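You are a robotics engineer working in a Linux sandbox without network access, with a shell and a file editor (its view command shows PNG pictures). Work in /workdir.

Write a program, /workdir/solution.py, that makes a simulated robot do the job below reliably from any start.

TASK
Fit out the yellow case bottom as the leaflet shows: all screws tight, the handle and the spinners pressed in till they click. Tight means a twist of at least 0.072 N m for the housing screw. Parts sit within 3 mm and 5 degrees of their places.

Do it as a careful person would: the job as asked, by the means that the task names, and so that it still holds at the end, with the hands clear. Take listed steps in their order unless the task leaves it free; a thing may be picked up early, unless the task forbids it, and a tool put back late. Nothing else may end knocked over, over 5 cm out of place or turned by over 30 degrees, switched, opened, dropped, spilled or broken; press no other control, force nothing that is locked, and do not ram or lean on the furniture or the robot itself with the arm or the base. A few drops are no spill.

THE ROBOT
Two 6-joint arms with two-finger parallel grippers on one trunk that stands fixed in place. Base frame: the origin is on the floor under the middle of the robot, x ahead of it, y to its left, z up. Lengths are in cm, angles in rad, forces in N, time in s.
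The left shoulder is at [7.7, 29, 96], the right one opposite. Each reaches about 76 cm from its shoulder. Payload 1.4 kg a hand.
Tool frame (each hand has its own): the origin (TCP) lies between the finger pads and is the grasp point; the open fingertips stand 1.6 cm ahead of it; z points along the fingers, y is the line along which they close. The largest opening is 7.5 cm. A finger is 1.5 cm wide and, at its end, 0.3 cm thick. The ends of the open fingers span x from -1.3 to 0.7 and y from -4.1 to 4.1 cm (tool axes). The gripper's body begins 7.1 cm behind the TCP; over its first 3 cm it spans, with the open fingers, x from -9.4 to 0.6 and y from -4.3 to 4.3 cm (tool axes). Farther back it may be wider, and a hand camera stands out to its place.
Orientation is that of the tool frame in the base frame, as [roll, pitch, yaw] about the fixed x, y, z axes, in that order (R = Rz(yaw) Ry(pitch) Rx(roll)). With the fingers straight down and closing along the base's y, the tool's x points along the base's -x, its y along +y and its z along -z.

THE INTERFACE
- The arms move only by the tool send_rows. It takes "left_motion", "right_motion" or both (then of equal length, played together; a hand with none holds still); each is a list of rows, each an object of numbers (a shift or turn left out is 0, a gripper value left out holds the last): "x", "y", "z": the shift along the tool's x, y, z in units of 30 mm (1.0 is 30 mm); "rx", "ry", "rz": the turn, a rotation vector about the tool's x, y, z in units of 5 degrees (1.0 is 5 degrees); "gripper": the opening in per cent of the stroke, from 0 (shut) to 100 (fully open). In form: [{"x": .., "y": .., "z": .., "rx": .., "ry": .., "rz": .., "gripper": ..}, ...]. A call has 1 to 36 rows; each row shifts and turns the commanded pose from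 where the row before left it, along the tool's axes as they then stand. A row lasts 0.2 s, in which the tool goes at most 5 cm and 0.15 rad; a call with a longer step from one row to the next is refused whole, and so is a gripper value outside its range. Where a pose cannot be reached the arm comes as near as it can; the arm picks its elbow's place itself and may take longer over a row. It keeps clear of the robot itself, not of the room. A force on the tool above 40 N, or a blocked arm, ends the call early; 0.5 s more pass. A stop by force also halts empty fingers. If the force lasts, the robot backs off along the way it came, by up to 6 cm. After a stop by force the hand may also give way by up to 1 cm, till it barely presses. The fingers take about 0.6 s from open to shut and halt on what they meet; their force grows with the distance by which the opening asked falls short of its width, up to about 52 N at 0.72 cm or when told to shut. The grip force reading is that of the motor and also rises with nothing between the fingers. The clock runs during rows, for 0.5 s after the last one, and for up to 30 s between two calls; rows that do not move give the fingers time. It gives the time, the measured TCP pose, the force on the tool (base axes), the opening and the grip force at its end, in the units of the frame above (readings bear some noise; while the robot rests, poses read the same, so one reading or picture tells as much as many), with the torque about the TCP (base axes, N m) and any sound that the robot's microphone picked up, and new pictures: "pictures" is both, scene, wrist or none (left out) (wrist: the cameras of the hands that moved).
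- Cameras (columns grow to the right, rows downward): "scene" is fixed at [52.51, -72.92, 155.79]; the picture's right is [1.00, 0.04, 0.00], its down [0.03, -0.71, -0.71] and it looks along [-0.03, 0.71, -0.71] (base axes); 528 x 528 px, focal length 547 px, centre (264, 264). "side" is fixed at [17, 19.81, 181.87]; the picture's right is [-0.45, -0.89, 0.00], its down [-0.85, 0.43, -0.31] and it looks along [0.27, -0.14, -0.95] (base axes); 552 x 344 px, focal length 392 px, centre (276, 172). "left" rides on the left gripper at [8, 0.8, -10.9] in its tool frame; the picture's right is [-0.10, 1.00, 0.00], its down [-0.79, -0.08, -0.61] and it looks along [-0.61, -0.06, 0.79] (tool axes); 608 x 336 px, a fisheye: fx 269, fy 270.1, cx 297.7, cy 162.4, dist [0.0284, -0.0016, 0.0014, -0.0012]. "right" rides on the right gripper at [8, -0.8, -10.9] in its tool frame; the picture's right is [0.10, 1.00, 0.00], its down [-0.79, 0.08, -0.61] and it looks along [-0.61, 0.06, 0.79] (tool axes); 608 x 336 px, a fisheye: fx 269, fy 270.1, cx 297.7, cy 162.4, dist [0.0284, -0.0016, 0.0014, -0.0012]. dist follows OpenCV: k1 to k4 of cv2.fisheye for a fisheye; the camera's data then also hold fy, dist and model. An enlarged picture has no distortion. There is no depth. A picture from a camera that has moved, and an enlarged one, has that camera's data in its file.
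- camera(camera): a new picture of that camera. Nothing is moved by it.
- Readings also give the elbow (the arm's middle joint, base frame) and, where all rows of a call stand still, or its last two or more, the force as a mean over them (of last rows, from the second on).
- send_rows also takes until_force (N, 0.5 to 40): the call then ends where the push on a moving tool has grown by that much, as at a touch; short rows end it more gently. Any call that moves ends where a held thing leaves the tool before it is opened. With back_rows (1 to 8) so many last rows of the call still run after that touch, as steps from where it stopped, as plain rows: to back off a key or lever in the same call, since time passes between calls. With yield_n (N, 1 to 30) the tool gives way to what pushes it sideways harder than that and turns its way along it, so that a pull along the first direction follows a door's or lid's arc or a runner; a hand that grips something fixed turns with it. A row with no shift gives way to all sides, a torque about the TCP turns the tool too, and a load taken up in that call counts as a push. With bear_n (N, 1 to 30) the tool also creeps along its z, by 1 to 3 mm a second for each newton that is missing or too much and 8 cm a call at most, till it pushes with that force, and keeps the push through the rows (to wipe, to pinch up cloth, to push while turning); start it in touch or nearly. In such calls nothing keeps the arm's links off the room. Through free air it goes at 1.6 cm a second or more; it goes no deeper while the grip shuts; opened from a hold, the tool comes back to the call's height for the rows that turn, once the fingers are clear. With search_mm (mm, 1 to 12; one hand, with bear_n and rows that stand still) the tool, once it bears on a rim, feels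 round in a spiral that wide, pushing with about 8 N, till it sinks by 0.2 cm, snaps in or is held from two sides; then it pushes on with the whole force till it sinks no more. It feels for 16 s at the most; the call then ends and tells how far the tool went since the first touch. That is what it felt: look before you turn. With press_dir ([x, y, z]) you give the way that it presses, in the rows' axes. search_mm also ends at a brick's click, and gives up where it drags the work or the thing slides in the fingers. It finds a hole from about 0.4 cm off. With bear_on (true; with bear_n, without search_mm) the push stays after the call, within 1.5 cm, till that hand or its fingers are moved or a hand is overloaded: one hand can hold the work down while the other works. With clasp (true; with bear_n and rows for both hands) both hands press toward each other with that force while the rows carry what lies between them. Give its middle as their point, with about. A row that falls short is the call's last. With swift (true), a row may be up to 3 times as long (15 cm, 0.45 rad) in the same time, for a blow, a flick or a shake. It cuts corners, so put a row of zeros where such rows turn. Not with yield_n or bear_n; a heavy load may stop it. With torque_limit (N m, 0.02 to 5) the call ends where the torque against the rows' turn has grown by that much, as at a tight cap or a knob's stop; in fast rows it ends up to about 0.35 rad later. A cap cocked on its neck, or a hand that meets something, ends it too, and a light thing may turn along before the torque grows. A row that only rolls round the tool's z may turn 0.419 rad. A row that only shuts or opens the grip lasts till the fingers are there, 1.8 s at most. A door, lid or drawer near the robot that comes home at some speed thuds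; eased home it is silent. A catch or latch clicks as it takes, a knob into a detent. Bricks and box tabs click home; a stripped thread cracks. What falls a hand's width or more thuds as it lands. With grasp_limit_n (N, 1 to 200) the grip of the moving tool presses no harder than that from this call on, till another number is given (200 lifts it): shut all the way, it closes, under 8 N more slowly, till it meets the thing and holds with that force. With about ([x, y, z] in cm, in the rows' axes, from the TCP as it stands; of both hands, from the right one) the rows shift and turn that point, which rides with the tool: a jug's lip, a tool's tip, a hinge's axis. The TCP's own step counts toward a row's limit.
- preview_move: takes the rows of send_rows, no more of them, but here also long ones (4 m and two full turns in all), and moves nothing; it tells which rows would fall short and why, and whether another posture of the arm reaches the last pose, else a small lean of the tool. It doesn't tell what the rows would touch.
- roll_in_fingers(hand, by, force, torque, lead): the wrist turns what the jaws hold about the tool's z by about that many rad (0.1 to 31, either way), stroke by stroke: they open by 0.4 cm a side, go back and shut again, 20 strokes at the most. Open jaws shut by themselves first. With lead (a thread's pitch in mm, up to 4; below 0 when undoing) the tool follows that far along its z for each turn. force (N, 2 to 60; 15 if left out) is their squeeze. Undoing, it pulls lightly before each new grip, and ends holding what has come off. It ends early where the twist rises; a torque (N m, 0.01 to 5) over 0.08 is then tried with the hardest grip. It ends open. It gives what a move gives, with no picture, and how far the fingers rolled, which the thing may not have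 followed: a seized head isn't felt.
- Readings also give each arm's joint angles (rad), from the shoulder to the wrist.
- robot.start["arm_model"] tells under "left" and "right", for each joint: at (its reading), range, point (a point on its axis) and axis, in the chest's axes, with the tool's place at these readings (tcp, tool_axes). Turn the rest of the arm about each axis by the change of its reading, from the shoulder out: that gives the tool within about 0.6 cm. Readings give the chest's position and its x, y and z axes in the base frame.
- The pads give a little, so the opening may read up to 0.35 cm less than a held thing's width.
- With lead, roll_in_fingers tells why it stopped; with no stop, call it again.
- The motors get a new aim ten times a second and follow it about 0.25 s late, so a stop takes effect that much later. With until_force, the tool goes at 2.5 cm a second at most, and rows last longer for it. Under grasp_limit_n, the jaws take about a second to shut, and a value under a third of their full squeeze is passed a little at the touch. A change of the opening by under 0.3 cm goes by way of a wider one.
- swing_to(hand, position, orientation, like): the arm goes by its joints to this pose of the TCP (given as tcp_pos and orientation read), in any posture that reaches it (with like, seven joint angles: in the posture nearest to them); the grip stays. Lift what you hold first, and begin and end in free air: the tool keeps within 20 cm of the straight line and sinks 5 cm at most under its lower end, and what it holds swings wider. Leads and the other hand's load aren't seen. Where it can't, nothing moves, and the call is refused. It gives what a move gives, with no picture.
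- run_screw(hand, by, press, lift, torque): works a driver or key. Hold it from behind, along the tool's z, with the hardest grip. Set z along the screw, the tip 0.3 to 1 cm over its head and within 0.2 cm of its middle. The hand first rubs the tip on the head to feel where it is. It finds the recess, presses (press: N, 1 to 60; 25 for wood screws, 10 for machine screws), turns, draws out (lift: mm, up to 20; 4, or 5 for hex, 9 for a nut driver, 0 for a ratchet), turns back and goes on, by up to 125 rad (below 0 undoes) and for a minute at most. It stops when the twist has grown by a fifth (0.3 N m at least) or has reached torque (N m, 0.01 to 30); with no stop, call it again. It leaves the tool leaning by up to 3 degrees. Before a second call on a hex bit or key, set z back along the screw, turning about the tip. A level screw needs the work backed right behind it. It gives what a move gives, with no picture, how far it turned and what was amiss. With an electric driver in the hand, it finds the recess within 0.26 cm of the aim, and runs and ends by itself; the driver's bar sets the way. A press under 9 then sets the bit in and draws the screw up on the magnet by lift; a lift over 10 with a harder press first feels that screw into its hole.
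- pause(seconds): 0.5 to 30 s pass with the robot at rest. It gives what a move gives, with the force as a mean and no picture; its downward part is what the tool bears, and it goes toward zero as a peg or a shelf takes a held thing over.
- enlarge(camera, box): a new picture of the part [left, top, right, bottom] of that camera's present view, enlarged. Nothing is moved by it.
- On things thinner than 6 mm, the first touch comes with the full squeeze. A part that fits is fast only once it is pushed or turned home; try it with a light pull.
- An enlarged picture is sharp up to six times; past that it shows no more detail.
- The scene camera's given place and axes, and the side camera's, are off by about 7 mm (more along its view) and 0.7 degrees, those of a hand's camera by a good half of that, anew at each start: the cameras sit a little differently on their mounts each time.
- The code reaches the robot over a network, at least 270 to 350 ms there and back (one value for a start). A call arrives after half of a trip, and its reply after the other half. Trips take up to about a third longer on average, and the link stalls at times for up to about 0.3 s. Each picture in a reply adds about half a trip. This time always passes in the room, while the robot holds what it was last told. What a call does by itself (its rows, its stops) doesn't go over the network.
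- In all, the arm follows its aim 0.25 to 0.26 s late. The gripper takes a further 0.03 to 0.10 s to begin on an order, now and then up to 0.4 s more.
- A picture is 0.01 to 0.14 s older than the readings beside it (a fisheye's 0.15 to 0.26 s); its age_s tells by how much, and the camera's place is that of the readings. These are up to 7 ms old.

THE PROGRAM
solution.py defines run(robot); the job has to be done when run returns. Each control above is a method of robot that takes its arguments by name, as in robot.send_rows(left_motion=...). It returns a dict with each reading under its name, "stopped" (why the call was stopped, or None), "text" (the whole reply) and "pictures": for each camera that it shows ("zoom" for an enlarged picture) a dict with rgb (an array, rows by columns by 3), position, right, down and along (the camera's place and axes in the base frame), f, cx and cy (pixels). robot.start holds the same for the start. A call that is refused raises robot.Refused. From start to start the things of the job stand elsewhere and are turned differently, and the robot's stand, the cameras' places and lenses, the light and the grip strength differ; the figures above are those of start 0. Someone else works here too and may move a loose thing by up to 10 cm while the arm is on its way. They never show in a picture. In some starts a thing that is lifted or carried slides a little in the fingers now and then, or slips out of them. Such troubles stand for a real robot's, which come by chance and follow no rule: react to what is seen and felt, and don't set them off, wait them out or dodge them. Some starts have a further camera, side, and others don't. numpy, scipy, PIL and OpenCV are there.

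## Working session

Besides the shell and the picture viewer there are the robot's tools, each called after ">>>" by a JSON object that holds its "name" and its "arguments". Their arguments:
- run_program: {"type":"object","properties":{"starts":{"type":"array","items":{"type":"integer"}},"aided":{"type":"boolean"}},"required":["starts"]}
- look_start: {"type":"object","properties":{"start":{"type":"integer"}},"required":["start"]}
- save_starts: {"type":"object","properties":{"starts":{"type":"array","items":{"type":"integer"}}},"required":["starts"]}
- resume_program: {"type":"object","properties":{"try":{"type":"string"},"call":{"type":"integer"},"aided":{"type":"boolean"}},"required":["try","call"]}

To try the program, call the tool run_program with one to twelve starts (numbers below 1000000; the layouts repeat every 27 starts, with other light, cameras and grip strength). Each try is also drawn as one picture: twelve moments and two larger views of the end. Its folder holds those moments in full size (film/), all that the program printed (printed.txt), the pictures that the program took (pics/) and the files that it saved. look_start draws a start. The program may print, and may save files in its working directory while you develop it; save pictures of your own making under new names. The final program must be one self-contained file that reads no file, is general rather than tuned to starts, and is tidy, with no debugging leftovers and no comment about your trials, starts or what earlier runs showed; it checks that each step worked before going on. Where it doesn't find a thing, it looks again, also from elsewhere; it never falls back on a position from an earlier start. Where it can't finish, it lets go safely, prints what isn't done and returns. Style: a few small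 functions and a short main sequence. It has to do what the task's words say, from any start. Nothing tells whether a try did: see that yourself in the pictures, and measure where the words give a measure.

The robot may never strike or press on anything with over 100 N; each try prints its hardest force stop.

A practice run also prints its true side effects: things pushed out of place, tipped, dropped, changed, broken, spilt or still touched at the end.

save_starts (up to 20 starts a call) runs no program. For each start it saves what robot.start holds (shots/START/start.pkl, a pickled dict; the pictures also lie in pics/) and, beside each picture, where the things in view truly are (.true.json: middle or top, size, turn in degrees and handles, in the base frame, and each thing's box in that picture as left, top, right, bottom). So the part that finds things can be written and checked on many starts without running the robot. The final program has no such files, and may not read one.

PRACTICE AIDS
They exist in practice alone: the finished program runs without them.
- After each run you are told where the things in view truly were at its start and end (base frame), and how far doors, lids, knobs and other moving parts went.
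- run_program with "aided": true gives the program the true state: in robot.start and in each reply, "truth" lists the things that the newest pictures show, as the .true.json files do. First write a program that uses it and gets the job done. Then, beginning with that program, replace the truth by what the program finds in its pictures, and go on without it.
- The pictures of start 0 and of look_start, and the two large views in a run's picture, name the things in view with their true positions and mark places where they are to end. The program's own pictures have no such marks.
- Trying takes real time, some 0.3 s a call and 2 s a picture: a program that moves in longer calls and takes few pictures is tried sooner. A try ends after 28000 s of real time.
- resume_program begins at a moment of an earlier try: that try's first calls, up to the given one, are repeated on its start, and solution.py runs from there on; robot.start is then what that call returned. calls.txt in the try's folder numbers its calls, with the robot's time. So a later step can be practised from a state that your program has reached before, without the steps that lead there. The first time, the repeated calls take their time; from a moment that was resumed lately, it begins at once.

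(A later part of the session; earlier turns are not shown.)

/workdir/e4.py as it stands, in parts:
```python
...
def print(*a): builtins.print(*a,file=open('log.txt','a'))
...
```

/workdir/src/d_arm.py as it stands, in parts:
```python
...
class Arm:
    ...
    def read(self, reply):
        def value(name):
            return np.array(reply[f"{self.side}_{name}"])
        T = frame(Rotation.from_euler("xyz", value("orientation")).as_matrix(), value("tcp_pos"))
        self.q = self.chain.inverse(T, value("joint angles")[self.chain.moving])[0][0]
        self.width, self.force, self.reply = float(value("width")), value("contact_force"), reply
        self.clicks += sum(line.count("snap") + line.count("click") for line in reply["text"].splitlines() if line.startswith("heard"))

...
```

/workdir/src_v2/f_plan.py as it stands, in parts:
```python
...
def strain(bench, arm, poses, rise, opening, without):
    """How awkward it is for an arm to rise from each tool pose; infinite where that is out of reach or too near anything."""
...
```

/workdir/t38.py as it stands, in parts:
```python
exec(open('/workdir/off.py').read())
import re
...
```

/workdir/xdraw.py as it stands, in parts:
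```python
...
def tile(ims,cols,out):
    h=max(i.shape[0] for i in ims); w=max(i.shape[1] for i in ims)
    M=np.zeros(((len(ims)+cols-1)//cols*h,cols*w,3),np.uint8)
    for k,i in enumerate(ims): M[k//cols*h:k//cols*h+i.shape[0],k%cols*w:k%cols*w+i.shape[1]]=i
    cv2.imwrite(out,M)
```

View /workdir/pics/m.png

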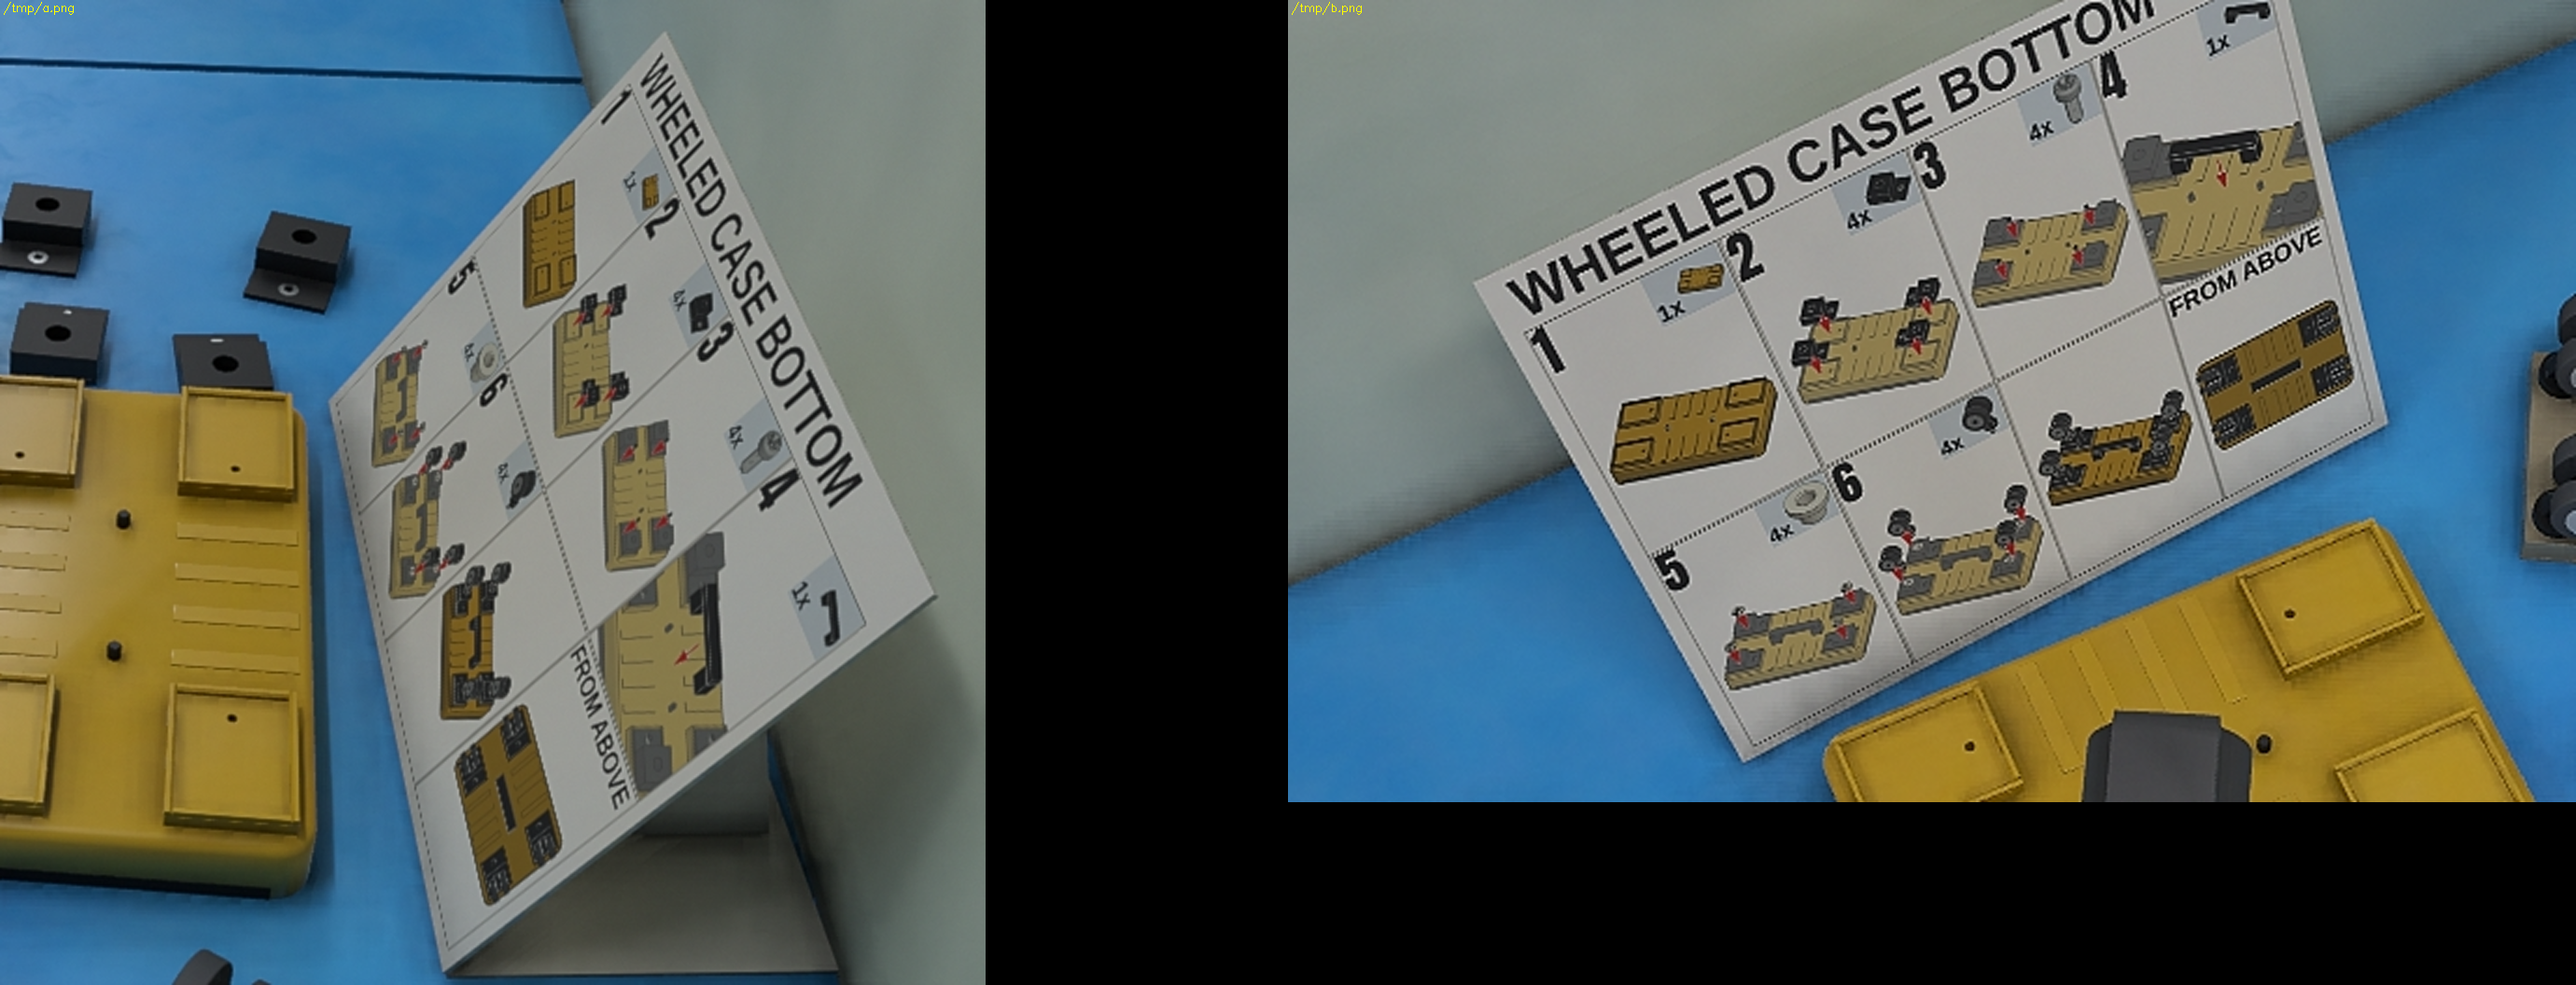

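>>> {"name": "run_program", "arguments": {"starts": [2,3,7,8,10,1,5,12,14,15,16], "aided": true}}

```text
start 2: the program ran to its end; ended at 543 s after 239 calls; force stops 0; side effects: none; picture: runs/035_start2/film.png
truly, at the start (base frame, cm): case bottom middle [56.5, 3.6, 76.6], turned -90.0 degrees; swivel bush middle [46.0, -17.5, 75.2], turned -92.0 degrees; swivel bush middle [45.8, -21.5, 75.2], turned -92.0 degrees; wheel housing middle [50.7, 28.7, 75.1], turned -88.0 degrees; wheel housing middle [51.7, 39.4, 75.1], turned 94.0 degrees; swivel bush middle [45.7, -25.5, 75.2], turned -92.0 degrees; wheel housing middle [64.1, 30.8, 75.1], turned -101.0 degrees; swivel bush middle [45.5, -29.5, 75.2], turned -92.0 degrees; wheel housing middle [75.4, 35.3, 75.1], turned 61.0 degrees; twin spinner middle [55.9, -29.4, 78.3], turned -97.0 degrees; twin spinner middle [54.8, -38.3, 78.3], turned -97.0 degrees; housing screw middle [37.2, -23.1, 75.2], turned -99.0 degrees; twin spinner middle [64.9, -30.6, 78.3], turned -97.0 degrees; housing screw middle [36.6, -27.1, 75.2], turned -99.0 degrees; twin spinner middle [63.7, -39.5, 78.3], turned -97.0 degrees; grab handle middle [39.9, 27.6, 75.6], turned -116.0 degrees
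truly, at the end (base frame, cm): case bottom middle [56.5, 3.6, 76.6], turned -90.0 degrees; swivel bush middle [46.1, -17.7, 75.4], turned -77.0 degrees; swivel bush middle [46.1, -21.5, 75.2], turned -93.0 degrees; wheel housing middle [50.7, 28.7, 75.1], turned -88.0 degrees; wheel housing middle [51.7, 38.0, 75.1], turned 95.0 degrees; swivel bush middle [55.6, -2.7, 78.8], turned -102.0 degrees; wheel housing middle [64.1, 30.8, 75.1], turned -101.0 degrees; swivel bush middle [45.5, -29.6, 75.2], turned -93.0 degrees; wheel housing middle [75.4, 35.3, 75.1], turned 61.0 degrees; housing screw middle [38.5, -15.2, 75.2], turned -98.0 degrees; twin spinner middle [66.7, -24.0, 76.1], turned 36.0 degrees; housing screw middle [37.4, -19.2, 75.5], turned -104.0 degrees; twin spinner middle [49.7, -25.4, 76.6], turned -31.0 degrees; housing screw middle [36.6, -24.4, 75.5], turned 159.0 degrees; twin spinner middle [64.9, -30.6, 78.3], turned -98.0 degrees; twin spinner middle [63.7, -39.6, 78.3], turned -98.0 degrees

start 3: the program ran to its end; ended at 581 s after 255 calls; force stops 0; side effects: none; picture: runs/035_start3/film.png
truly, at the start (base frame, cm): case bottom middle [55.2, 2.4, 76.6], turned -83.0 degrees; swivel bush middle [47.0, -21.2, 75.2], turned -90.0 degrees; swivel bush middle [47.0, -25.2, 75.2], turned -90.0 degrees; wheel housing middle [51.7, 29.5, 75.1], turned -98.0 degrees; wheel housing middle [52.8, 40.4, 75.1], turned 94.0 degrees; swivel bush middle [47.0, -29.2, 75.2], turned -90.0 degrees; wheel housing middle [62.0, 29.2, 75.1], turned -84.0 degrees; swivel bush middle [47.0, -33.2, 75.2], turned -90.0 degrees; wheel housing middle [74.8, 30.0, 75.1], turned 100.0 degrees; housing screw middle [39.7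, -21.9, 75.2], turned -101.0 degrees; twin spinner middle [58.6, -25.0, 78.3], turned -123.0 degrees; housing screw middle [38.9, -25.8, 75.2], turned -101.0 degrees; twin spinner middle [53.7, -32.6, 78.3], turned -123.0 degrees; housing screw middle [38.2, -29.7, 75.2], turned -101.0 degrees; twin spinner middle [66.2, -29.8, 78.3], turned -123.0 degrees; housing screw middle [37.4, -33.6, 75.2], turned -101.0 degrees
truly, at the end (base frame, cm): case bottom middle [55.2, 2.4, 76.6], turned -83.0 degrees; swivel bush middle [46.9, -21.2, 75.2], turned -91.0 degrees; swivel bush middle [47.0, -25.3, 75.2], turned -92.0 degrees; wheel housing middle [53.0, 16.4, 79.8], turned -86.0 degrees; wheel housing middle [52.8, 40.4, 75.1], turned 94.0 degrees; swivel bush middle [47.1, -29.2, 75.2], turned -82.0 degrees; wheel housing middle [61.7, 29.1, 75.1], turned -80.0 degrees; swivel bush middle [49.9, -20.0, 75.0], turned -89.0 degrees; wheel housing middle [67.6, 30.0, 75.1], turned 106.0 degrees; housing screw middle [39.7, -21.8, 75.2], turned -101.0 degrees; twin spinner middle [58.3, -17.5, 75.8], turned -170.0 degrees; housing screw middle [43.9, -9.2, 74.8], turned -101.0 degrees; twin spinner middle [40.9, -3.7, 76.1], turned -39.0 degrees; housing screw middle [45.5, -17.8, 74.8], turned -101.0 degrees; twin spinner middle [66.2, -29.9, 78.3], turned -123.0 degrees; housing screw middle [37.5, -33.6, 75.2], turned -101.0 degrees

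start 7: the program ran to its end; ended at 571 s after 259 calls; force stops 0; side effects: none; picture: runs/035_start7/film.png
truly, at the start (base frame, cm): case bottom middle [56.7, 4.1, 76.6], turned -94.0 degrees; swivel bush middle [47.0, -21.3, 75.2], turned -85.0 degrees; swivel bush middle [47.3, -25.3, 75.2], turned -85.0 degrees; wheel housing middle [53.6, 28.4, 75.1], turned -96.0 degrees; wheel housing middle [51.9, 39.5, 75.1], turned 92.0 degrees; swivel bush middle [47.6, -29.3, 75.2], turned -85.0 degrees; wheel housing middle [63.9, 30.8, 75.1], turned -83.0 degrees; swivel bush middle [47.9, -33.3, 75.2], turned -85.0 degrees; wheel housing middle [76.6, 33.6, 75.1], turned 126.0 degrees; twin spinner middle [57.0, -28.3, 78.3], turned -104.0 degrees; twin spinner middle [54.7, -37.0, 78.3], turned -104.0 degrees; twin spinner middle [65.7, -30.6, 78.3], turned -104.0 degrees; twin spinner middle [63.4, -39.3, 78.3], turned -104.0 degrees; grab handle middle [44.0, 29.8, 75.6], turned -80.0 degrees; cross screwdriver middle [41.5, 2.5, 75.5], turned -89.0 degrees; screw rack middle [40.1, -29.2, 74.6], turned -82.0 degrees
truly, at the end (base frame, cm): case bottom middle [56.7, 4.1, 76.6], turned -94.0 degrees; swivel bush middle [47.1, -21.4, 75.2], turned -85.0 degrees; swivel bush middle [47.3, -25.3, 75.5], turned -103.0 degrees; wheel housing middle [54.0, 28.4, 75.1], turned -98.0 degrees; wheel housing middle [51.8, 39.4, 75.1], turned 92.0 degrees; swivel bush middle [50.6, -6.7, 79.6], turned -78.0 degrees; wheel housing middle [61.9, 30.1, 75.1], turned -62.0 degrees; swivel bush middle [48.2, -33.4, 75.2], turned -85.0 degrees; wheel housing middle [67.3, 33.1, 75.1], turned 128.0 degrees; housing screw middle [48.5,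 -3.2, 80.0], turned -81.0 degrees; twin spinner middle [55.0, -19.7, 75.8], turned -116.0 degrees; twin spinner middle [52.4, -25.8, 76.0], turned -170.0 degrees; housing screw middle [40.6, -30.0, 75.5], turned 22.0 degrees; twin spinner middle [65.7, -30.6, 78.3], turned -104.0 degrees; housing screw middle [41.0, -35.1, 75.2], turned -82.0 degrees; twin spinner middle [63.4, -39.3, 78.3], turned -104.0 degrees

start 8: the program ran to its end; ended at 518 s after 239 calls; force stops 0; side effects: none; picture: runs/035_start8/film.png
truly, at the start (base frame, cm): case bottom middle [56.9, 1.0, 76.6], turned -90.0 degrees; swivel bush middle [46.0, -21.0, 75.2], turned -90.0 degrees; swivel bush middle [46.0, -25.0, 75.2], turned -90.0 degrees; wheel housing middle [46.5, 24.4, 75.1], turned -90.0 degrees; wheel housing middle [47.8, 36.3, 75.1], turned 101.0 degrees; swivel bush middle [46.0, -29.0, 75.2], turned -90.0 degrees; wheel housing middle [57.9, 29.9, 75.1], turned -79.0 degrees; swivel bush middle [46.0, -33.0, 75.2], turned -90.0 degrees; wheel housing middle [76.2, 28.8, 75.1], turned 114.0 degrees; housing screw middle [37.9, -25.2, 75.2], turned -76.0 degrees; twin spinner middle [53.1, -29.3, 78.3], turned -59.0 degrees; housing screw middle [38.9, -29.1, 75.2], turned -76.0 degrees; twin spinner middle [57.8, -36.9, 78.3], turned -59.0 degrees; housing screw middle [39.8, -32.9, 75.2], turned -76.0 degrees; twin spinner middle [60.8, -24.6, 78.3], turned -59.0 degrees; housing screw middle [40.8, -36.8, 75.2], turned -76.0 degrees
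truly, at the end (base frame, cm): case bottom middle [56.9, 1.0, 76.6], turned -90.0 degrees; swivel bush middle [46.0, -21.0, 75.2], turned -91.0 degrees; swivel bush middle [46.0, -25.0, 75.2], turned -86.0 degrees; wheel housing middle [46.5, 24.4, 75.1], turned -90.0 degrees; wheel housing middle [47.8, 36.3, 75.1], turned 101.0 degrees; swivel bush middle [50.8, -20.7, 75.0], turned -59.0 degrees; wheel housing middle [56.4, 11.2, 80.3], turned -69.0 degrees; swivel bush middle [46.1, -33.0, 75.2], turned -90.0 degrees; wheel housing middle [76.2, 28.8, 75.1], turned 114.0 degrees; housing screw middle [45.4, -13.5, 74.3], turned -34.0 degrees; twin spinner middle [53.7, -29.8, 79.0], turned -48.0 degrees; housing screw middle [39.0, -29.0, 75.2], turned -77.0 degrees; twin spinner middle [56.3, -11.0, 80.0], turned -61.0 degrees; housing screw middle [42.4, -27.7, 74.8], turned -76.0 degrees; twin spinner middle [60.8, -24.6, 78.3], turned -59.0 degrees; housing screw middle [40.8, -36.8, 75.2], turned -77.0 degrees

start 10: the program ran to its end; ended at 544 s after 241 calls; force stops 0; side effects: none; picture: runs/035_start10/film.png
truly, at the start (base frame, cm): case bottom middle [55.1, 2.1, 76.6], turned -84.0 degrees; swivel bush middle [47.1, -23.5, 75.2], turned -98.0 degrees; swivel bush middle [46.6, -27.5, 75.2], turned -98.0 degrees; wheel housing middle [48.4, 28.6, 75.1], turned -59.0 degrees; wheel housing middle [52.7, 40.3, 75.1], turned 59.0 degrees; swivel bush middle [46.0, -31.4, 75.2], turned -98.0 degrees; wheel housing middle [59.0, 28.2, 75.1], turned -92.0 degrees; swivel bush middle [45.5, -35.4, 75.2], turned -98.0 degrees; wheel housing middle [75.0, 29.4, 75.1], turned 111.0 degrees; housing screw middle [38.1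, -24.0, 75.2], turned -81.0 degrees; twin spinner middle [55.5, -23.7, 78.3], turned -100.0 degrees; housing screw middle [38.7, -27.9, 75.2], turned -81.0 degrees; twin spinner middle [53.9, -32.6, 78.3], turned -100.0 degrees; housing screw middle [39.3, -31.9, 75.2], turned -81.0 degrees; twin spinner middle [64.4, -25.4, 78.3], turned -100.0 degrees; housing screw middle [39.9, -35.8, 75.2], turned -81.0 degrees
truly, at the end (base frame, cm): case bottom middle [55.1, 2.1, 76.6], turned -84.0 degrees; swivel bush middle [47.1, -24.0, 75.2], turned -98.0 degrees; swivel bush middle [46.6, -28.0, 75.4], turned -112.0 degrees; wheel housing middle [48.4, 28.6, 75.1], turned -59.0 degrees; wheel housing middle [52.7, 40.3, 75.1], turned 59.0 degrees; swivel bush middle [46.0, -31.8, 75.2], turned -92.0 degrees; wheel housing middle [57.8, 27.8, 75.1], turned -95.0 degrees; swivel bush middle [49.5, -9.2, 79.6], turned -166.0 degrees; wheel housing middle [67.6, 29.5, 75.1], turned 113.0 degrees; housing screw middle [38.1, -24.0, 75.2], turned -80.0 degrees; twin spinner middle [50.2, 0.4, 79.8], turned -110.0 degrees; housing screw middle [37.7, -27.5, 75.5], turned -53.0 degrees; twin spinner middle [54.0, -35.5, 76.3], turned -95.0 degrees; twin spinner middle [64.4, -25.4, 78.3], turned -100.0 degrees; housing screw middle [48.3, -20.0, 74.3], turned -92.0 degrees; twin spinner middle [62.7, -34.2, 78.3], turned -100.0 degrees

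start 1: the program ran to its end; ended at 559 s after 240 calls; force stops 0; side effects: cb handle is still touched; picture: runs/035_start1/film.png
truly, at the start (base frame, cm): case bottom middle [57.4, 1.7, 76.6], turned -91.0 degrees; swivel bush middle [46.6, -19.9, 75.2], turned -86.0 degrees; swivel bush middle [46.9, -23.9, 75.2], turned -86.0 degrees; wheel housing middle [49.6, 27.5, 75.1], turned -90.0 degrees; wheel housing middle [53.4, 39.5, 75.1], turned 103.0 degrees; swivel bush middle [47.2, -27.9, 75.2], turned -86.0 degrees; wheel housing middle [59.4, 25.0, 75.1], turned -90.0 degrees; swivel bush middle [47.5, -31.8, 75.2], turned -86.0 degrees; wheel housing middle [71.5, 34.3, 75.1], turned 77.0 degrees; housing screw middle [39.8, -22.5, 75.2], turned -104.0 degrees; twin spinner middle [56.9, -26.5, 78.3], turned -107.0 degrees; housing screw middle [38.8, -26.4, 75.2], turned -104.0 degrees; twin spinner middle [54.2, -35.1, 78.3], turned -107.0 degrees; housing screw middle [37.9, -30.3, 75.2], turned -104.0 degrees; twin spinner middle [65.5, -29.2, 78.3], turned -107.0 degrees; housing screw middle [36.9, -34.2, 75.2], turned -104.0 degrees
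truly, at the end (base frame, cm): case bottom middle [57.4, 1.7, 76.6], turned -91.0 degrees; swivel bush middle [49.1, -10.6, 79.6], turned -94.0 degrees; swivel bush middle [46.9, -24.0, 75.2], turned -85.0 degrees; wheel housing middle [49.6, 27.5, 75.1], turned -90.0 degrees; wheel housing middle [53.2, 39.5, 75.1], turned 103.0 degrees; swivel bush middle [47.3, -28.0, 75.4], turned -102.0 degrees; wheel housing middle [59.4, 25.0, 75.1], turned -90.0 degrees; swivel bush middle [47.5, -31.9, 75.2], turned -86.0 degrees; wheel housing middle [71.5, 34.3, 75.1], turned 77.0 degrees; housing screw middle [47.9, -0.6, 78.8], turned -104.0 degrees; twin spinner middle [62.9, -20.3, 76.5], turned -169.0 degrees; twin spinner middle [48.5, -36.3, 76.9], turned -92.0 degrees; twin spinner middle [65.4, -29.3, 78.3], turned -107.0 degrees; housing screw middle [34.0, -29.9, 74.3], turned 4.0 degrees; twin spinner middle [62.8, -37.8, 78.3], turned -107.0 degrees; grab handle middle [53.9, 0.4, 79.6], turned -66.0 degrees

start 5: the program ran to its end; ended at 525 s after 241 calls; force stops 0; side effects: none; picture: runs/035_start5/film.png
truly, at the start (base frame, cm): case bottom middle [56.1, 1.2, 76.6], turned -90.0 degrees; swivel bush middle [47.8, -23.1, 75.2], turned -89.0 degrees; swivel bush middle [47.9, -27.1, 75.2], turned -89.0 degrees; wheel housing middle [47.5, 26.5, 75.1], turned -93.0 degrees; wheel housing middle [51.5, 37.1, 75.1], turned 102.0 degrees; swivel bush middle [48.0, -31.1, 75.2], turned -89.0 degrees; wheel housing middle [60.8, 26.6, 75.1], turned -97.0 degrees; swivel bush middle [48.0, -35.1, 75.2], turned -89.0 degrees; wheel housing middle [72.3, 29.7, 75.1], turned 96.0 degrees; housing screw middle [37.6, -12.7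, 75.2], turned -79.0 degrees; twin spinner middle [54.5, -30.0, 78.3], turned -89.0 degrees; housing screw middle [38.4, -16.6, 75.2], turned -79.0 degrees; twin spinner middle [54.8, -39.0, 78.3], turned -89.0 degrees; housing screw middle [39.2, -20.5, 75.2], turned -79.0 degrees; twin spinner middle [63.5, -29.8, 78.3], turned -89.0 degrees; housing screw middle [39.9, -24.4, 75.2], turned -79.0 degrees
truly, at the end (base frame, cm): case bottom middle [56.1, 1.3, 76.6], turned -90.0 degrees; swivel bush middle [50.1, -17.0, 75.0], turned -134.0 degrees; swivel bush middle [47.7, -27.0, 75.4], turned -89.0 degrees; wheel housing middle [51.6, -2.2, 79.1], turned -103.0 degrees; wheel housing middle [51.5, 37.1, 75.1], turned 102.0 degrees; swivel bush middle [47.9, -31.1, 75.2], turned -89.0 degrees; wheel housing middle [60.8, 26.6, 75.1], turned -97.0 degrees; swivel bush middle [48.0, -35.0, 75.2], turned -89.0 degrees; wheel housing middle [72.3, 29.7, 75.1], turned 96.0 degrees; housing screw middle [37.6, -12.7, 75.2], turned -79.0 degrees; twin spinner middle [53.7, -19.9, 75.8], turned -58.0 degrees; housing screw middle [38.4, -16.6, 75.2], turned -79.0 degrees; twin spinner middle [59.1, -20.4, 76.1], turned -132.0 degrees; housing screw middle [47.4, -3.9, 78.3], turned 38.0 degrees; twin spinner middle [63.5, -29.8, 78.3], turned -88.0 degrees; housing screw middle [48.4, -8.1, 79.6], turned -78.0 degrees

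start 12: the program ran to its end; ended at 768 s after 288 calls; force stops 0; side effects: none; picture: runs/035_start12/film.png
truly, at the start (base frame, cm): case bottom middle [55.2, 2.3, 76.6], turned -93.0 degrees; swivel bush middle [45.9, -20.6, 75.2], turned -89.0 degrees; swivel bush middle [45.9, -24.6, 75.2], turned -89.0 degrees; wheel housing middle [50.5, 29.6, 75.1], turned -121.0 degrees; wheel housing middle [53.7, 42.0, 75.1], turned 58.0 degrees; swivel bush middle [46.0, -28.6, 75.2], turned -89.0 degrees; wheel housing middle [71.5, 28.7, 75.1], turned -102.0 degrees; swivel bush middle [46.0, -32.6, 75.2], turned -89.0 degrees; wheel housing middle [70.9, 39.1, 75.1], turned 115.0 degrees; twin spinner middle [56.4, -27.5, 78.3], turned -110.0 degrees; twin spinner middle [53.2, -36.0, 78.3], turned -110.0 degrees; twin spinner middle [64.8, -30.6, 78.3], turned -110.0 degrees; housing screw middle [39.9, -32.7, 75.2], turned -95.0 degrees; twin spinner middle [61.7, -39.1, 78.3], turned -110.0 degrees; grab handle middle [38.0, 30.4, 75.6], turned -101.0 degrees; cross screwdriver middle [38.2, 4.6, 75.5], turned -82.0 degrees
truly, at the end (base frame, cm): case bottom middle [55.3, 2.5, 76.6], turned -93.0 degrees; swivel bush middle [45.9, -20.6, 75.2], turned -89.0 degrees; swivel bush middle [45.9, -24.6, 75.2], turned -89.0 degrees; wheel housing middle [50.5, 29.6, 75.1], turned -121.0 degrees; wheel housing middle [49.8, 14.7, 79.9], turned 87.0 degrees; swivel bush middle [46.0, -28.6, 75.2], turned -89.0 degrees; wheel housing middle [71.5, 28.7, 75.1], turned -102.0 degrees; swivel bush middle [46.0, -32.6, 75.2], turned -89.0 degrees; wheel housing middle [70.9, 39.1, 75.1], turned 115.0 degrees; housing screw middle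 [49.6, 12.2, 78.9], turned 97.0 degrees; twin spinner middle [56.4, -27.5, 78.3], turned -110.0 degrees; twin spinner middle [53.2, -36.0, 78.3], turned -110.0 degrees; twin spinner middle [64.8, -30.6, 78.3], turned -110.0 degrees; housing screw middle [39.9, -32.7, 75.2], turned -95.0 degrees; twin spinner middle [61.7, -39.1, 78.3], turned -110.0 degrees; grab handle middle [38.0, 30.4, 75.6], turned -101.0 degrees

start 14: the program ran to its end; ended at 844 s after 319 calls; force stops 0; side effects: none; picture: runs/035_start14/film.png
truly, at the start (base frame, cm): case bottom middle [54.7, 2.1, 76.6], turned -85.0 degrees; swivel bush middle [44.0, -22.7, 75.2], turned -76.0 degrees; swivel bush middle [45.0, -26.6, 75.2], turned -76.0 degrees; wheel housing middle [55.2, 27.0, 75.1], turned -89.0 degrees; wheel housing middle [53.3, 42.2, 75.1], turned 88.0 degrees; swivel bush middle [46.0, -30.4, 75.2], turned -76.0 degrees; wheel housing middle [64.9, 29.6, 75.1], turned -69.0 degrees; swivel bush middle [47.0, -34.3, 75.2], turned -76.0 degrees; wheel housing middle [68.5, 41.7, 75.1], turned 70.0 degrees; housing screw middle [36.8, -16.4, 75.2], turned -90.0 degrees; twin spinner middle [53.5, -30.5, 78.3], turned -75.0 degrees; housing screw middle [36.9, -20.4, 75.2], turned -90.0 degrees; twin spinner middle [55.9, -39.2, 78.3], turned -75.0 degrees; twin spinner middle [62.1, -28.1, 78.3], turned -75.0 degrees; housing screw middle [36.9, -28.4, 75.2], turned -90.0 degrees; twin spinner middle [64.5, -36.8, 78.3], turned -75.0 degrees
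truly, at the end (base frame, cm): case bottom middle [54.7, 2.5, 76.6], turned -86.0 degrees; swivel bush middle [44.0, -22.7, 75.2], turned -76.0 degrees; swivel bush middle [45.0, -26.6, 75.2], turned -76.0 degrees; wheel housing middle [55.2, 27.0, 75.1], turned -89.0 degrees; wheel housing middle [47.7, 13.9, 79.9], turned 94.0 degrees; swivel bush middle [46.0, -30.4, 75.2], turned -76.0 degrees; wheel housing middle [64.9, 29.6, 75.1], turned -69.0 degrees; swivel bush middle [47.0, -34.3, 75.2], turned -76.0 degrees; wheel housing middle [68.5, 41.7, 75.1], turned 70.0 degrees; housing screw middle [47.9, 11.5, 78.9], turned 33.0 degrees; twin spinner middle [53.5, -30.5, 78.3], turned -75.0 degrees; housing screw middle [36.9, -20.4, 75.2], turned -90.0 degrees; twin spinner middle [55.9, -39.2, 78.3], turned -75.0 degrees; housing screw middle [36.9, -24.4, 75.2], turned -90.0 degrees; twin spinner middle [62.1, -28.1, 78.3], turned -75.0 degrees; twin spinner middle [64.5, -36.8, 78.3], turned -75.0 degrees

start 15: the program ran to its end; ended at 1148 s after 464 calls; force stops 0; side effects: none; picture: runs/035_start15/film.png
truly, at the start (base frame, cm): case bottom middle [54.6, -0.3, 76.6], turned -91.0 degrees; swivel bush middle [45.6, -26.1, 75.2], turned -68.0 degrees; swivel bush middle [47.1, -29.8, 75.2], turned -68.0 degrees; wheel housing middle [49.8, 28.2, 75.1], turned -56.0 degrees; wheel housing middle [47.8, 40.8, 75.1], turned 89.0 degrees; swivel bush middle [48.6, -33.5, 75.2], turned -68.0 degrees; wheel housing middle [61.1, 27.3, 75.1], turned -105.0 degrees; swivel bush middle [50.1, -37.3, 75.2], turned -68.0 degrees; wheel housing middle [68.6, 41.1, 75.1], turned 115.0 degrees; housing screw middle [35.5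, -12.5, 75.2], turned -89.0 degrees; twin spinner middle [56.3, -26.2, 78.3], turned -92.0 degrees; housing screw middle [35.5, -16.5, 75.2], turned -89.0 degrees; twin spinner middle [56.0, -35.2, 78.3], turned -92.0 degrees; housing screw middle [35.5, -20.5, 75.2], turned -89.0 degrees; twin spinner middle [65.3, -26.5, 78.3], turned -92.0 degrees; housing screw middle [35.6, -24.5, 75.2], turned -89.0 degrees
truly, at the end (base frame, cm): case bottom middle [54.9, -0.3, 76.6], turned -90.0 degrees; swivel bush middle [45.6, -26.1, 75.2], turned -68.0 degrees; swivel bush middle [47.1, -29.8, 75.2], turned -68.0 degrees; wheel housing middle [61.1, -12.2, 79.9], turned -90.0 degrees; wheel housing middle [47.8, 40.8, 75.1], turned 89.0 degrees; swivel bush middle [48.6, -33.5, 75.2], turned -68.0 degrees; wheel housing middle [61.1, 27.3, 75.1], turned -105.0 degrees; swivel bush middle [50.1, -37.3, 75.2], turned -68.0 degrees; wheel housing middle [68.6, 41.1, 75.1], turned 115.0 degrees; housing screw middle [61.1, -9.7, 78.9], turned 158.0 degrees; twin spinner middle [56.3, -26.2, 78.3], turned -92.0 degrees; twin spinner middle [56.0, -35.2, 78.3], turned -92.0 degrees; twin spinner middle [65.3, -26.5, 78.3], turned -92.0 degrees; housing screw middle [35.6, -24.5, 75.2], turned -90.0 degrees; twin spinner middle [65.0, -35.5, 78.3], turned -92.0 degrees; grab handle middle [41.9, 25.5, 75.6], turned -85.0 degrees

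start 16: the program ran to its end; ended at 1162 s after 486 calls; force stops 0; side effects: none; picture: runs/035_start16/film.png
truly, at the start (base frame, cm): case bottom middle [54.4, 2.6, 76.6], turned -90.0 degrees; swivel bush middle [46.5, -24.1, 75.2], turned -96.0 degrees; swivel bush middle [46.1, -28.1, 75.2], turned -96.0 degrees; wheel housing middle [51.7, 25.5, 75.1], turned -84.0 degrees; wheel housing middle [49.4, 37.4, 75.1], turned 80.0 degrees; swivel bush middle [45.7, -32.1, 75.2], turned -96.0 degrees; wheel housing middle [60.4, 30.1, 75.1], turned -110.0 degrees; swivel bush middle [45.3, -36.0, 75.2], turned -96.0 degrees; wheel housing middle [69.1, 41.2, 75.1], turned 54.0 degrees; twin spinner middle [55.9, -27.1, 78.3], turned -97.0 degrees; twin spinner middle [54.7, -36.0, 78.3], turned -97.0 degrees; twin spinner middle [64.8, -28.3, 78.3], turned -97.0 degrees; twin spinner middle [63.6, -37.2, 78.3], turned -97.0 degrees; grab handle middle [42.8, 36.2, 75.6], turned -91.0 degrees; cross screwdriver middle [37.0, 2.3, 75.5], turned -98.0 degrees; bush rack middle [45.9, -30.1, 74.6], turned -96.0 degrees
truly, at the end (base frame, cm): case bottom middle [54.9, 2.8, 76.6], turned -89.0 degrees; swivel bush middle [46.5, -24.1, 75.2], turned -96.0 degrees; swivel bush middle [46.1, -28.1, 75.2], turned -96.0 degrees; wheel housing middle [51.7, 25.5, 75.1], turned -84.0 degrees; wheel housing middle [49.4, 37.4, 75.1], turned 80.0 degrees; swivel bush middle [45.7, -32.1, 75.2], turned -96.0 degrees; wheel housing middle [61.4, -8.8, 79.9], turned -89.0 degrees; swivel bush middle [45.3, -36.0, 75.2], turned -96.0 degrees; wheel housing middle [69.1, 41.2, 75.1], turned 54.0 degrees; twin spinner middle [55.9, -27.1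, 78.3], turned -97.0 degrees; twin spinner middle [54.7, -36.0, 78.3], turned -97.0 degrees; twin spinner middle [64.8, -28.3, 78.3], turned -97.0 degrees; housing screw middle [61.3, -6.5, 78.9], turned -165.0 degrees; twin spinner middle [63.6, -37.2, 78.3], turned -97.0 degrees; grab handle middle [42.8, 36.2, 75.6], turned -91.0 degrees; leaflet middle [78.9, 0.9, 87.3], turned -90.0 degrees
```

```bash
cd /workdir; for s in 2 3 7 8 10 1 5; do echo == $s; grep -i "TROUBLE\|CRASH\|draw nearer\|drawn\|FOUND \[\|STOPPED\|SHORT\|DONE" runs/035_start$s/log.txt | cut -c1-200; done
```

```text
== 2
TROUBLE a housing lies out of reach
   STOPPED 329.3 stopped in row 8 (left hand): the held thing left the tool; the commanded pose is now the measured one
TROUBLE stopped in row 8 (left hand): the held thing left the tool; the commanded pose is now the measured one
DONE
== 3
draw nearer [74.75 29.15 73.83] 48.0 [ 0.07  0.12 -0.65  0.05  0.67  0.11] q2 0.5125778885861271
   drawn [ 0.22  0.05  0.04 -0.08 -0.46 -0.08] [3.5 0.6 0.6]
FOUND [67.34 29.38 73.94] 105.7302932787288
   STOPPED 523.4 stopped in row 10 (right hand): the held thing left the tool; the commanded pose is now the measured one
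TROUBLE stopped in row 10 (right hand): the held thing left the tool; the commanded pose is now the measured one
DONE
== 7
draw nearer [76.24 36.74 74.41] 54.0 [-0.16 -0.02 -0.51 -0.26  0.79 -0.15] q2 0.7292341769652282
   drawn [ 0.05  0.16  0.01  0.03 -0.4   0.24] [3.1 0.4 0.7]
FOUND [66.87 35.61 74.28] 129.9241658940387
DONE
== 8
TROUBLE a housing lies out of reach
DONE
== 10
draw nearer [74.79 28.94 73.92] 48.0 [-0.2   0.06 -0.57 -0.04  1.15  0.12] q2 0.6014403132942949
   drawn [ 0.21  0.16  0.06 -0.1  -0.34  0.15] [4.9 0.  0.7]
FOUND [67.42 29.12 73.95] 112.86720372498293
TROUBLE the bush isn't between the fingers
DONE
== 1
TROUBLE the bush isn't between the fingers
DONE
== 5
DONE
```

```bash
cd /workdir && for s in 12 14 15 16; do echo == $s; grep -i "TROUBLE\|CRASH\|SLIDE\|STOPPED\|SHORT\|DONE\|^tighten\|SEATED" runs/035_start$s/log.txt | cut -c1-200;  grep "TRUTH housing screw" runs/035_start$s/log.txt | awk '{printf "%s/%s/%s%s ", $7,$8,$9,$10}'; echo; done
```

```text
== 12
  SEATED housing over seat -0.09 clicks 0
  SEATED screw over seat -0.32 clicks 0
tighten left tilt 17.999999999999986 [ -40. -130.]
SLIDE start 1.7474560429129866 0.8 26.5
SLIDE 4 dz -0.02 [ 1.8 -1.   2.8] 0.8 25.9
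SLIDE 8 dz -0.07 [ 0.7 -1.5  6.6] 0.8 25.1
SLIDE 11 dz -0.10 [ 0.3 -0.3  9.9] 0.8 26.5
SLIDE 14 dz -0.13 [-0.3 -1.1 11.7] 0.8 26.0
SLIDE 17 dz -0.19 [-0.5  0.4 16.4] 0.8 26.5
SLIDE 20 dz -0.26 [ 0.2  0.2 18.5] 0.8 26.2
DONE
-56.0/0/[78.6,80.2] 129.0/0/[78.1,79.7] -107.0/0/[78.1,79.7] 137.0/0/[78.1,79.7] 113.0/0/[78.1,79.7] 97.0/0/[78.1,79.7] 
== 14
  SEATED housing over seat -0.14 clicks 0
  SEATED screw over seat -0.36 clicks 0
tighten left tilt 17.999999999999986 [ -30. -130.]
SLIDE start 2.0352104509792923 0.79 12.3
SLIDE 4 dz -0.05 [1.  0.  3.3] 0.79 11.7
SLIDE 8 dz -0.12 [1.2 0.6 6.2] 0.79 12.2
SLIDE 11 dz -0.19 [1.3 0.4 8.8] 0.78 12.1
SLIDE 14 dz -0.25 [ 1.1  0.1 11.2] 0.79 12.4
SLIDE 17 dz -0.68 [ 1.2 -0.4 12.1] 0.83 13.1
SLIDE 20 dz -0.73 [ 0.6 -0.6 17.2] 0.83 13.3
DONE
-71.0/0/[78.6,80.2] 101.0/0/[78.1,79.7] 70.0/0/[78.1,79.7] 45.0/0/[78.1,79.7] 34.0/0/[78.1,79.7] 33.0/0/[78.1,79.7] 
== 15
  SEATED housing over seat -0.11 clicks 0
  SEATED screw over seat -0.31 clicks 0
tighten right tilt 29.99999999999999 [  5. -20.]
SLIDE start 1.7397787236313036 0.83 12.4
SLIDE 4 dz -0.12 [ 0.3 -0.3  2.9] 0.83 13.2
SLIDE 8 dz -0.23 [1.8 1.1 5.9] 0.83 12.4
SLIDE 11 dz -0.47 [1.7 2.1 9.3] 0.82 12.9
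SLIDE 14 dz -0.61 [-0.6  0.3 10.7] 0.83 12.9
SLIDE 17 dz -0.71 [-0.2 -0.1 14.4] 0.83 13.3
SLIDE 20 dz -0.82 [ 0.   0.3 18. ] 0.83 12.5
DONE
-72.0/0/[78.6,80.2] -79.0/0/[78.2,79.8] -178.0/0/[78.1,79.7] 81.0/0/[78.1,79.7] -20.0/0/[78.1,79.7] -89.0/0/[78.1,79.7] -166.0/0/[78.1,79.7] -176.0/0/[78.1,79.7] 174.0/0/[78.1,79.7] 169.0/0/[78.1,79.7] 158.0/0/[78.1,79.7] 
== 16
  SEATED housing over seat -0.10 clicks 0
  SEATED screw over seat -0.31 clicks 0
tighten right tilt 33.00000000000001 [  0. -20.]
SLIDE start 2.005903314179818 0.83 12.3
SLIDE 4 dz -0.23 [1.5 1.1 4.4] 0.83 12.9
SLIDE 8 dz -0.57 [2.6 0.9 6.4] 0.83 13.8
SLIDE 11 dz -0.70 [1.7 0.5 8. ] 0.83 13.8
SLIDE 14 dz -0.84 [ 1.8  0.8 12.3] 0.83 12.6
SLIDE 17 dz -0.95 [ 0.7 -0.3 14. ] 0.83 13.5
   STOPPED 409.6 stopped in row 4 (right hand): the arm was blocked (hand on something outside); the commanded pose is now the measured one
SLIDE stopped in row 4 (right hand): the arm was blocked (hand on something outside); the commanded pose is now the measured one
DONE
-67.0/0/[78.6,80.2] 34.0/0/[78.2,79.8] -45.0/0/[78.2,79.8] -122.0/0/[78.2,79.8] 159.0/0/[78.1,79.7] 78.0/0/[78.1,79.7] 0.0/0/[78.1,79.7] -80.0/0/[78.1,79.7] -108.0/0/[78.1,79.7] -122.0/0/[78.1,79.7] -134.0/0/[78.1,79.7] -150.0/0/[78.1,79.7] -165.0/0/[78.1,79.7] 
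```

```bash
cd /workdir
cat off.py; cat xdraw.py; cat dev.py | head -60; for s in 2 3; do grep -B8 "held thing left" runs/035_start$s/log.txt | head -9 | cut -c1-170; done
```

```text
# offline replay helpers
exec(open('/workdir/dev.py').read())
def log(*a): print(*a)
SHAPES={k:v for k,v in globals().items() if isinstance(v,Shape)}
SHAPES.update(F0=FINGERS[0],F1=FINGERS[1])
def shape_of(x): return SHAPES[x] if isinstance(x,str) else Shape(*x)
def load_fit(path):
    d=pickle.load(open(path,'rb')); p=d['pic']; p['rgb']=cv2.imdecode(p['rgb'],1); d['view']=View(p,d['cam'],[(shape_of(a),T) for a,T in d['others']]); d['name']=d['shape'] if isinstance(d['shape'],str) else 'x'; d['shape']=shape_of(d['shape']); return d
class R0: pass
def load_ck(path):
    d=pickle.load(open(path,'rb')); r=R0(); r.start=d['start']
    for p in r.start['pictures'].values(): p['rgb']=np.zeros(p['shape'],np.uint8)
    r.start['text']=''; b=Bench(r); b.table=d['table']
    for name,sh,T,base,rest in d['things']: b.add(name,SHAPES[sh],T).__dict__.update(rest)
    for t,row in zip(b.things,d['things']): t.base=None if row[3] is None else b.things[row[3]]
    for a,(dd,h) in zip(b.arms,d['arms']): a.__dict__.update(dd); a.held=None if h is None else b.things[h]
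    return b
DD=np.array([1,1,1,57.3,57.3,57.3])


def draw(view,items,scale=2,flip=False,crop=None):
    im=cv2.resize(np.clip(view.rgb*1.3,0,255).astype(np.uint8)[...,::-1],None,fx=scale,fy=scale,interpolation=cv2.INTER_CUBIC).copy()
    for (shape,T),col in zip(items,[(0,0,255),(0,255,0),(255,0,255),(255,255,0)]*15):
        try: o=Outline(view,shape,T,5000)
        except Exception: continue
        for u in view.project(apply(T,o.points)):
            c=np.round((u+0.5)*scale-0.5).astype(int); im[c[1]:c[1]+2,c[0]:c[0]+2]=col
    if crop: im=im[int(crop[1]*scale):int(crop[3]*scale),int(crop[0]*scale):int(crop[2]*scale)]
    return im[::-1,::-1].copy() if flip else im
def tile(ims,cols,out):
    h=max(i.shape[0] for i in ims); w=max(i.shape[1] for i in ims)
    M=np.zeros(((len(ims)+cols-1)//cols*h,cols*w,3),np.uint8)
    for k,i in enumerate(ims): M[k//cols*h:k//cols*h+i.shape[0],k%cols*w:k%cols*w+i.shape[1]]=i
    cv2.imwrite(out,M)
import pickle,json,glob,sys,time
exec(''.join(open(f).read() for f in sorted(glob.glob('/workdir/src/*.py'))))
np.set_printoptions(precision=3,suppress=True,linewidth=200)
def loadpic(path):
    p=json.load(open(path[:-4]+'.json')); p['rgb']=cv2.imread(path)[...,::-1].copy(); return p
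def campose(p):
    T=np.eye(4); T[:3,:3]=Rotation.from_matrix(np.array([p['right'],p['down'],p['along']]).T).as_matrix(); T[:3,3]=p['position']; return T
exec(open('/workdir/xdraw.py').read())
def truth(s):
    th={}
    for f in glob.glob(f'/workdir/shots/{s}/pics/*.true.json'):
        for o in json.load(open(f))['things']: th[(o['name'],tuple(o['centre']))]=o
    return list(th.values())
    lower: left 0.76 -> 0.30 F [-0.2  0.9  1.2]
    lower: left 0.30 -> -0.05 F [-0.7 -0.1  0.6]
   at part [-0.15  0.07 -0.05 -0.23  1.21  0.1 ]
   closed 4.45 [-0.07  0.03 -0.01 -0.19  1.15  0.13] 36.6
    lift [-0.14  0.17 -0.18 -0.01  0.17  0.23] F [-0.1 -0.1  0.9] w 4.45
   MOVED since reading 0.11 0.16
   fit032 HOUSING t=325 m=0.80 d [-0.01 -0.02 -0.06 -0.01  0.08 -0.45] sd [0.02 0.01 0.01] 0.5s
    held housing change [-0.01 -0.02 -0.06 -0.01  0.08 -0.45] w 4.45
   STOPPED 329.3 stopped in row 8 (left hand): the held thing left the tool; the commanded pose is now the measured one
    lower: left 0.87 -> 0.52 F [-0.8  0.6  0.3]
    lower: left 0.52 -> 0.24 F [-1.1 -0.3  0.2]
    lower: left 0.24 -> 0.05 F [-0.7  0.9  1.3]
   at part [-0.01 -0.1   0.05 -0.23  1.    0.15]
   closed 4.92 [ 0.01  0.03  0.05 -0.22  0.92  0.24] 44.9
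    lift [-0.21 -0.07 -0.42 -0.04  0.71 -0.1 ] F [-1.1  0.8 -0.9] w 4.92
   fit049 SPINNER t=519 m=0.77 d [-0.    0.03  0.01 -0.02 -0.15  0.06] sd [0.02 0.01 0.01] 0.2s
    held spinner change [-0.    0.03  0.01 -0.02 -0.15  0.06] w 4.92
   STOPPED 523.4 stopped in row 10 (right hand): the held thing left the tool; the commanded pose is now the measured one
```

```bash
cd /workdir && cat > t39.py <<'E'
exec(open('/workdir/off.py').read())
ims=[]
for s in (1,2,3,5,7,8,10):
  for i in range(8):
    try: d=pickle.load(open(f'runs/035_start{s}/ck_drop{i}.pkl','rb'))['extra']
    except Exception: continue
    if d['name'] not in sys.argv[1:]: continue
    p=d['pics'][1][0]; im=(255*(p['rgb'][::-1,::-1,::-1]/255.)**0.7).astype(np.uint8); 
    im=cv2.resize(im,(390,390),interpolation=cv2.INTER_AREA); cv2.putText(im,f'{s}/{i}',(3,18),0,0.6,(255,255,255),2); ims.append(im)
    c=sorted({tuple(o['centre']):o for o in d['truth'] if o['name'].endswith(d['name'])}.values(),key=lambda o:np.linalg.norm(o['centre'][:2]-d['at'][:2,3]))
    print(s,i,d['name'],p['rgb'].shape,d['at'][:3,3].round(1),[(o['centre'],o['tilt']) for o in c[:2]])
tile(ims,5,'pics/m.png')
E
python3 t39.py screw
```

```text
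1 0 screw (608, 608, 3) [ 35.7 -35.3  78.1] [([37.9, -30.3, 75.2], 0), ([34.0, -29.9, 74.3], 78)]
1 4 screw (608, 608, 3) [47.4 -1.5 84.2] [([47.9, -0.6, 78.8], 0)]
2 0 screw (608, 608, 3) [ 38.5 -20.1  78.1] [([37.4, -19.2, 75.5], 75), ([37.2, -23.1, 75.2], 0)]
2 4 screw (608, 608, 3) [ 37.8 -24.   78.1] [([36.6, -24.4, 75.5], 78), ([36.8, -27.1, 75.2], 0)]
3 0 screw (608, 608, 3) [ 45.2 -18.2  83. ] [([45.5, -17.8, 74.8], 0), ([39.7, -21.9, 75.2], 0)]
3 4 screw (608, 608, 3) [43.7 -9.3 83.2] [([43.9, -9.2, 74.8], 0), ([45.5, -17.8, 74.8], 0)]
5 0 screw (608, 608, 3) [47.  -4.  84.1] [([47.8, -4.4, 78.8], 0), ([37.6, -12.7, 75.2], 0)]
5 4 screw (608, 608, 3) [47.8 -7.6 84.1] [([48.4, -8.1, 79.6], 0), ([47.4, -3.9, 78.3], 78)]
7 0 screw (608, 608, 3) [ 42.8 -30.   78.2] [([40.5, -30.0, 75.5], 78), ([39.8, -27.2, 75.2], 0)]
7 4 screw (608, 608, 3) [49.3 -1.1 84.2] [([48.5, -3.2, 80.0], 0), ([40.6, -30.0, 75.5], 78)]
8 0 screw (608, 608, 3) [ 42.3 -28.8  80.4] [([42.4, -27.7, 74.8], 0), ([38.9, -29.1, 75.2], 0)]
8 4 screw (608, 608, 3) [ 45.9 -10.2  83.7] [([45.4, -13.5, 74.3], 78), ([42.4, -27.7, 74.8], 0)]
10 0 screw (608, 608, 3) [ 38.3 -28.1  78.2] [([37.7, -27.5, 75.5], 78), ([39.3, -31.9, 75.2], 0)]
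10 4 screw (608, 608, 3) [ 47.4 -19.3  83.7] [([48.3, -20.0, 74.3], 78), ([38.1, -24.0, 75.2], 0)]
```

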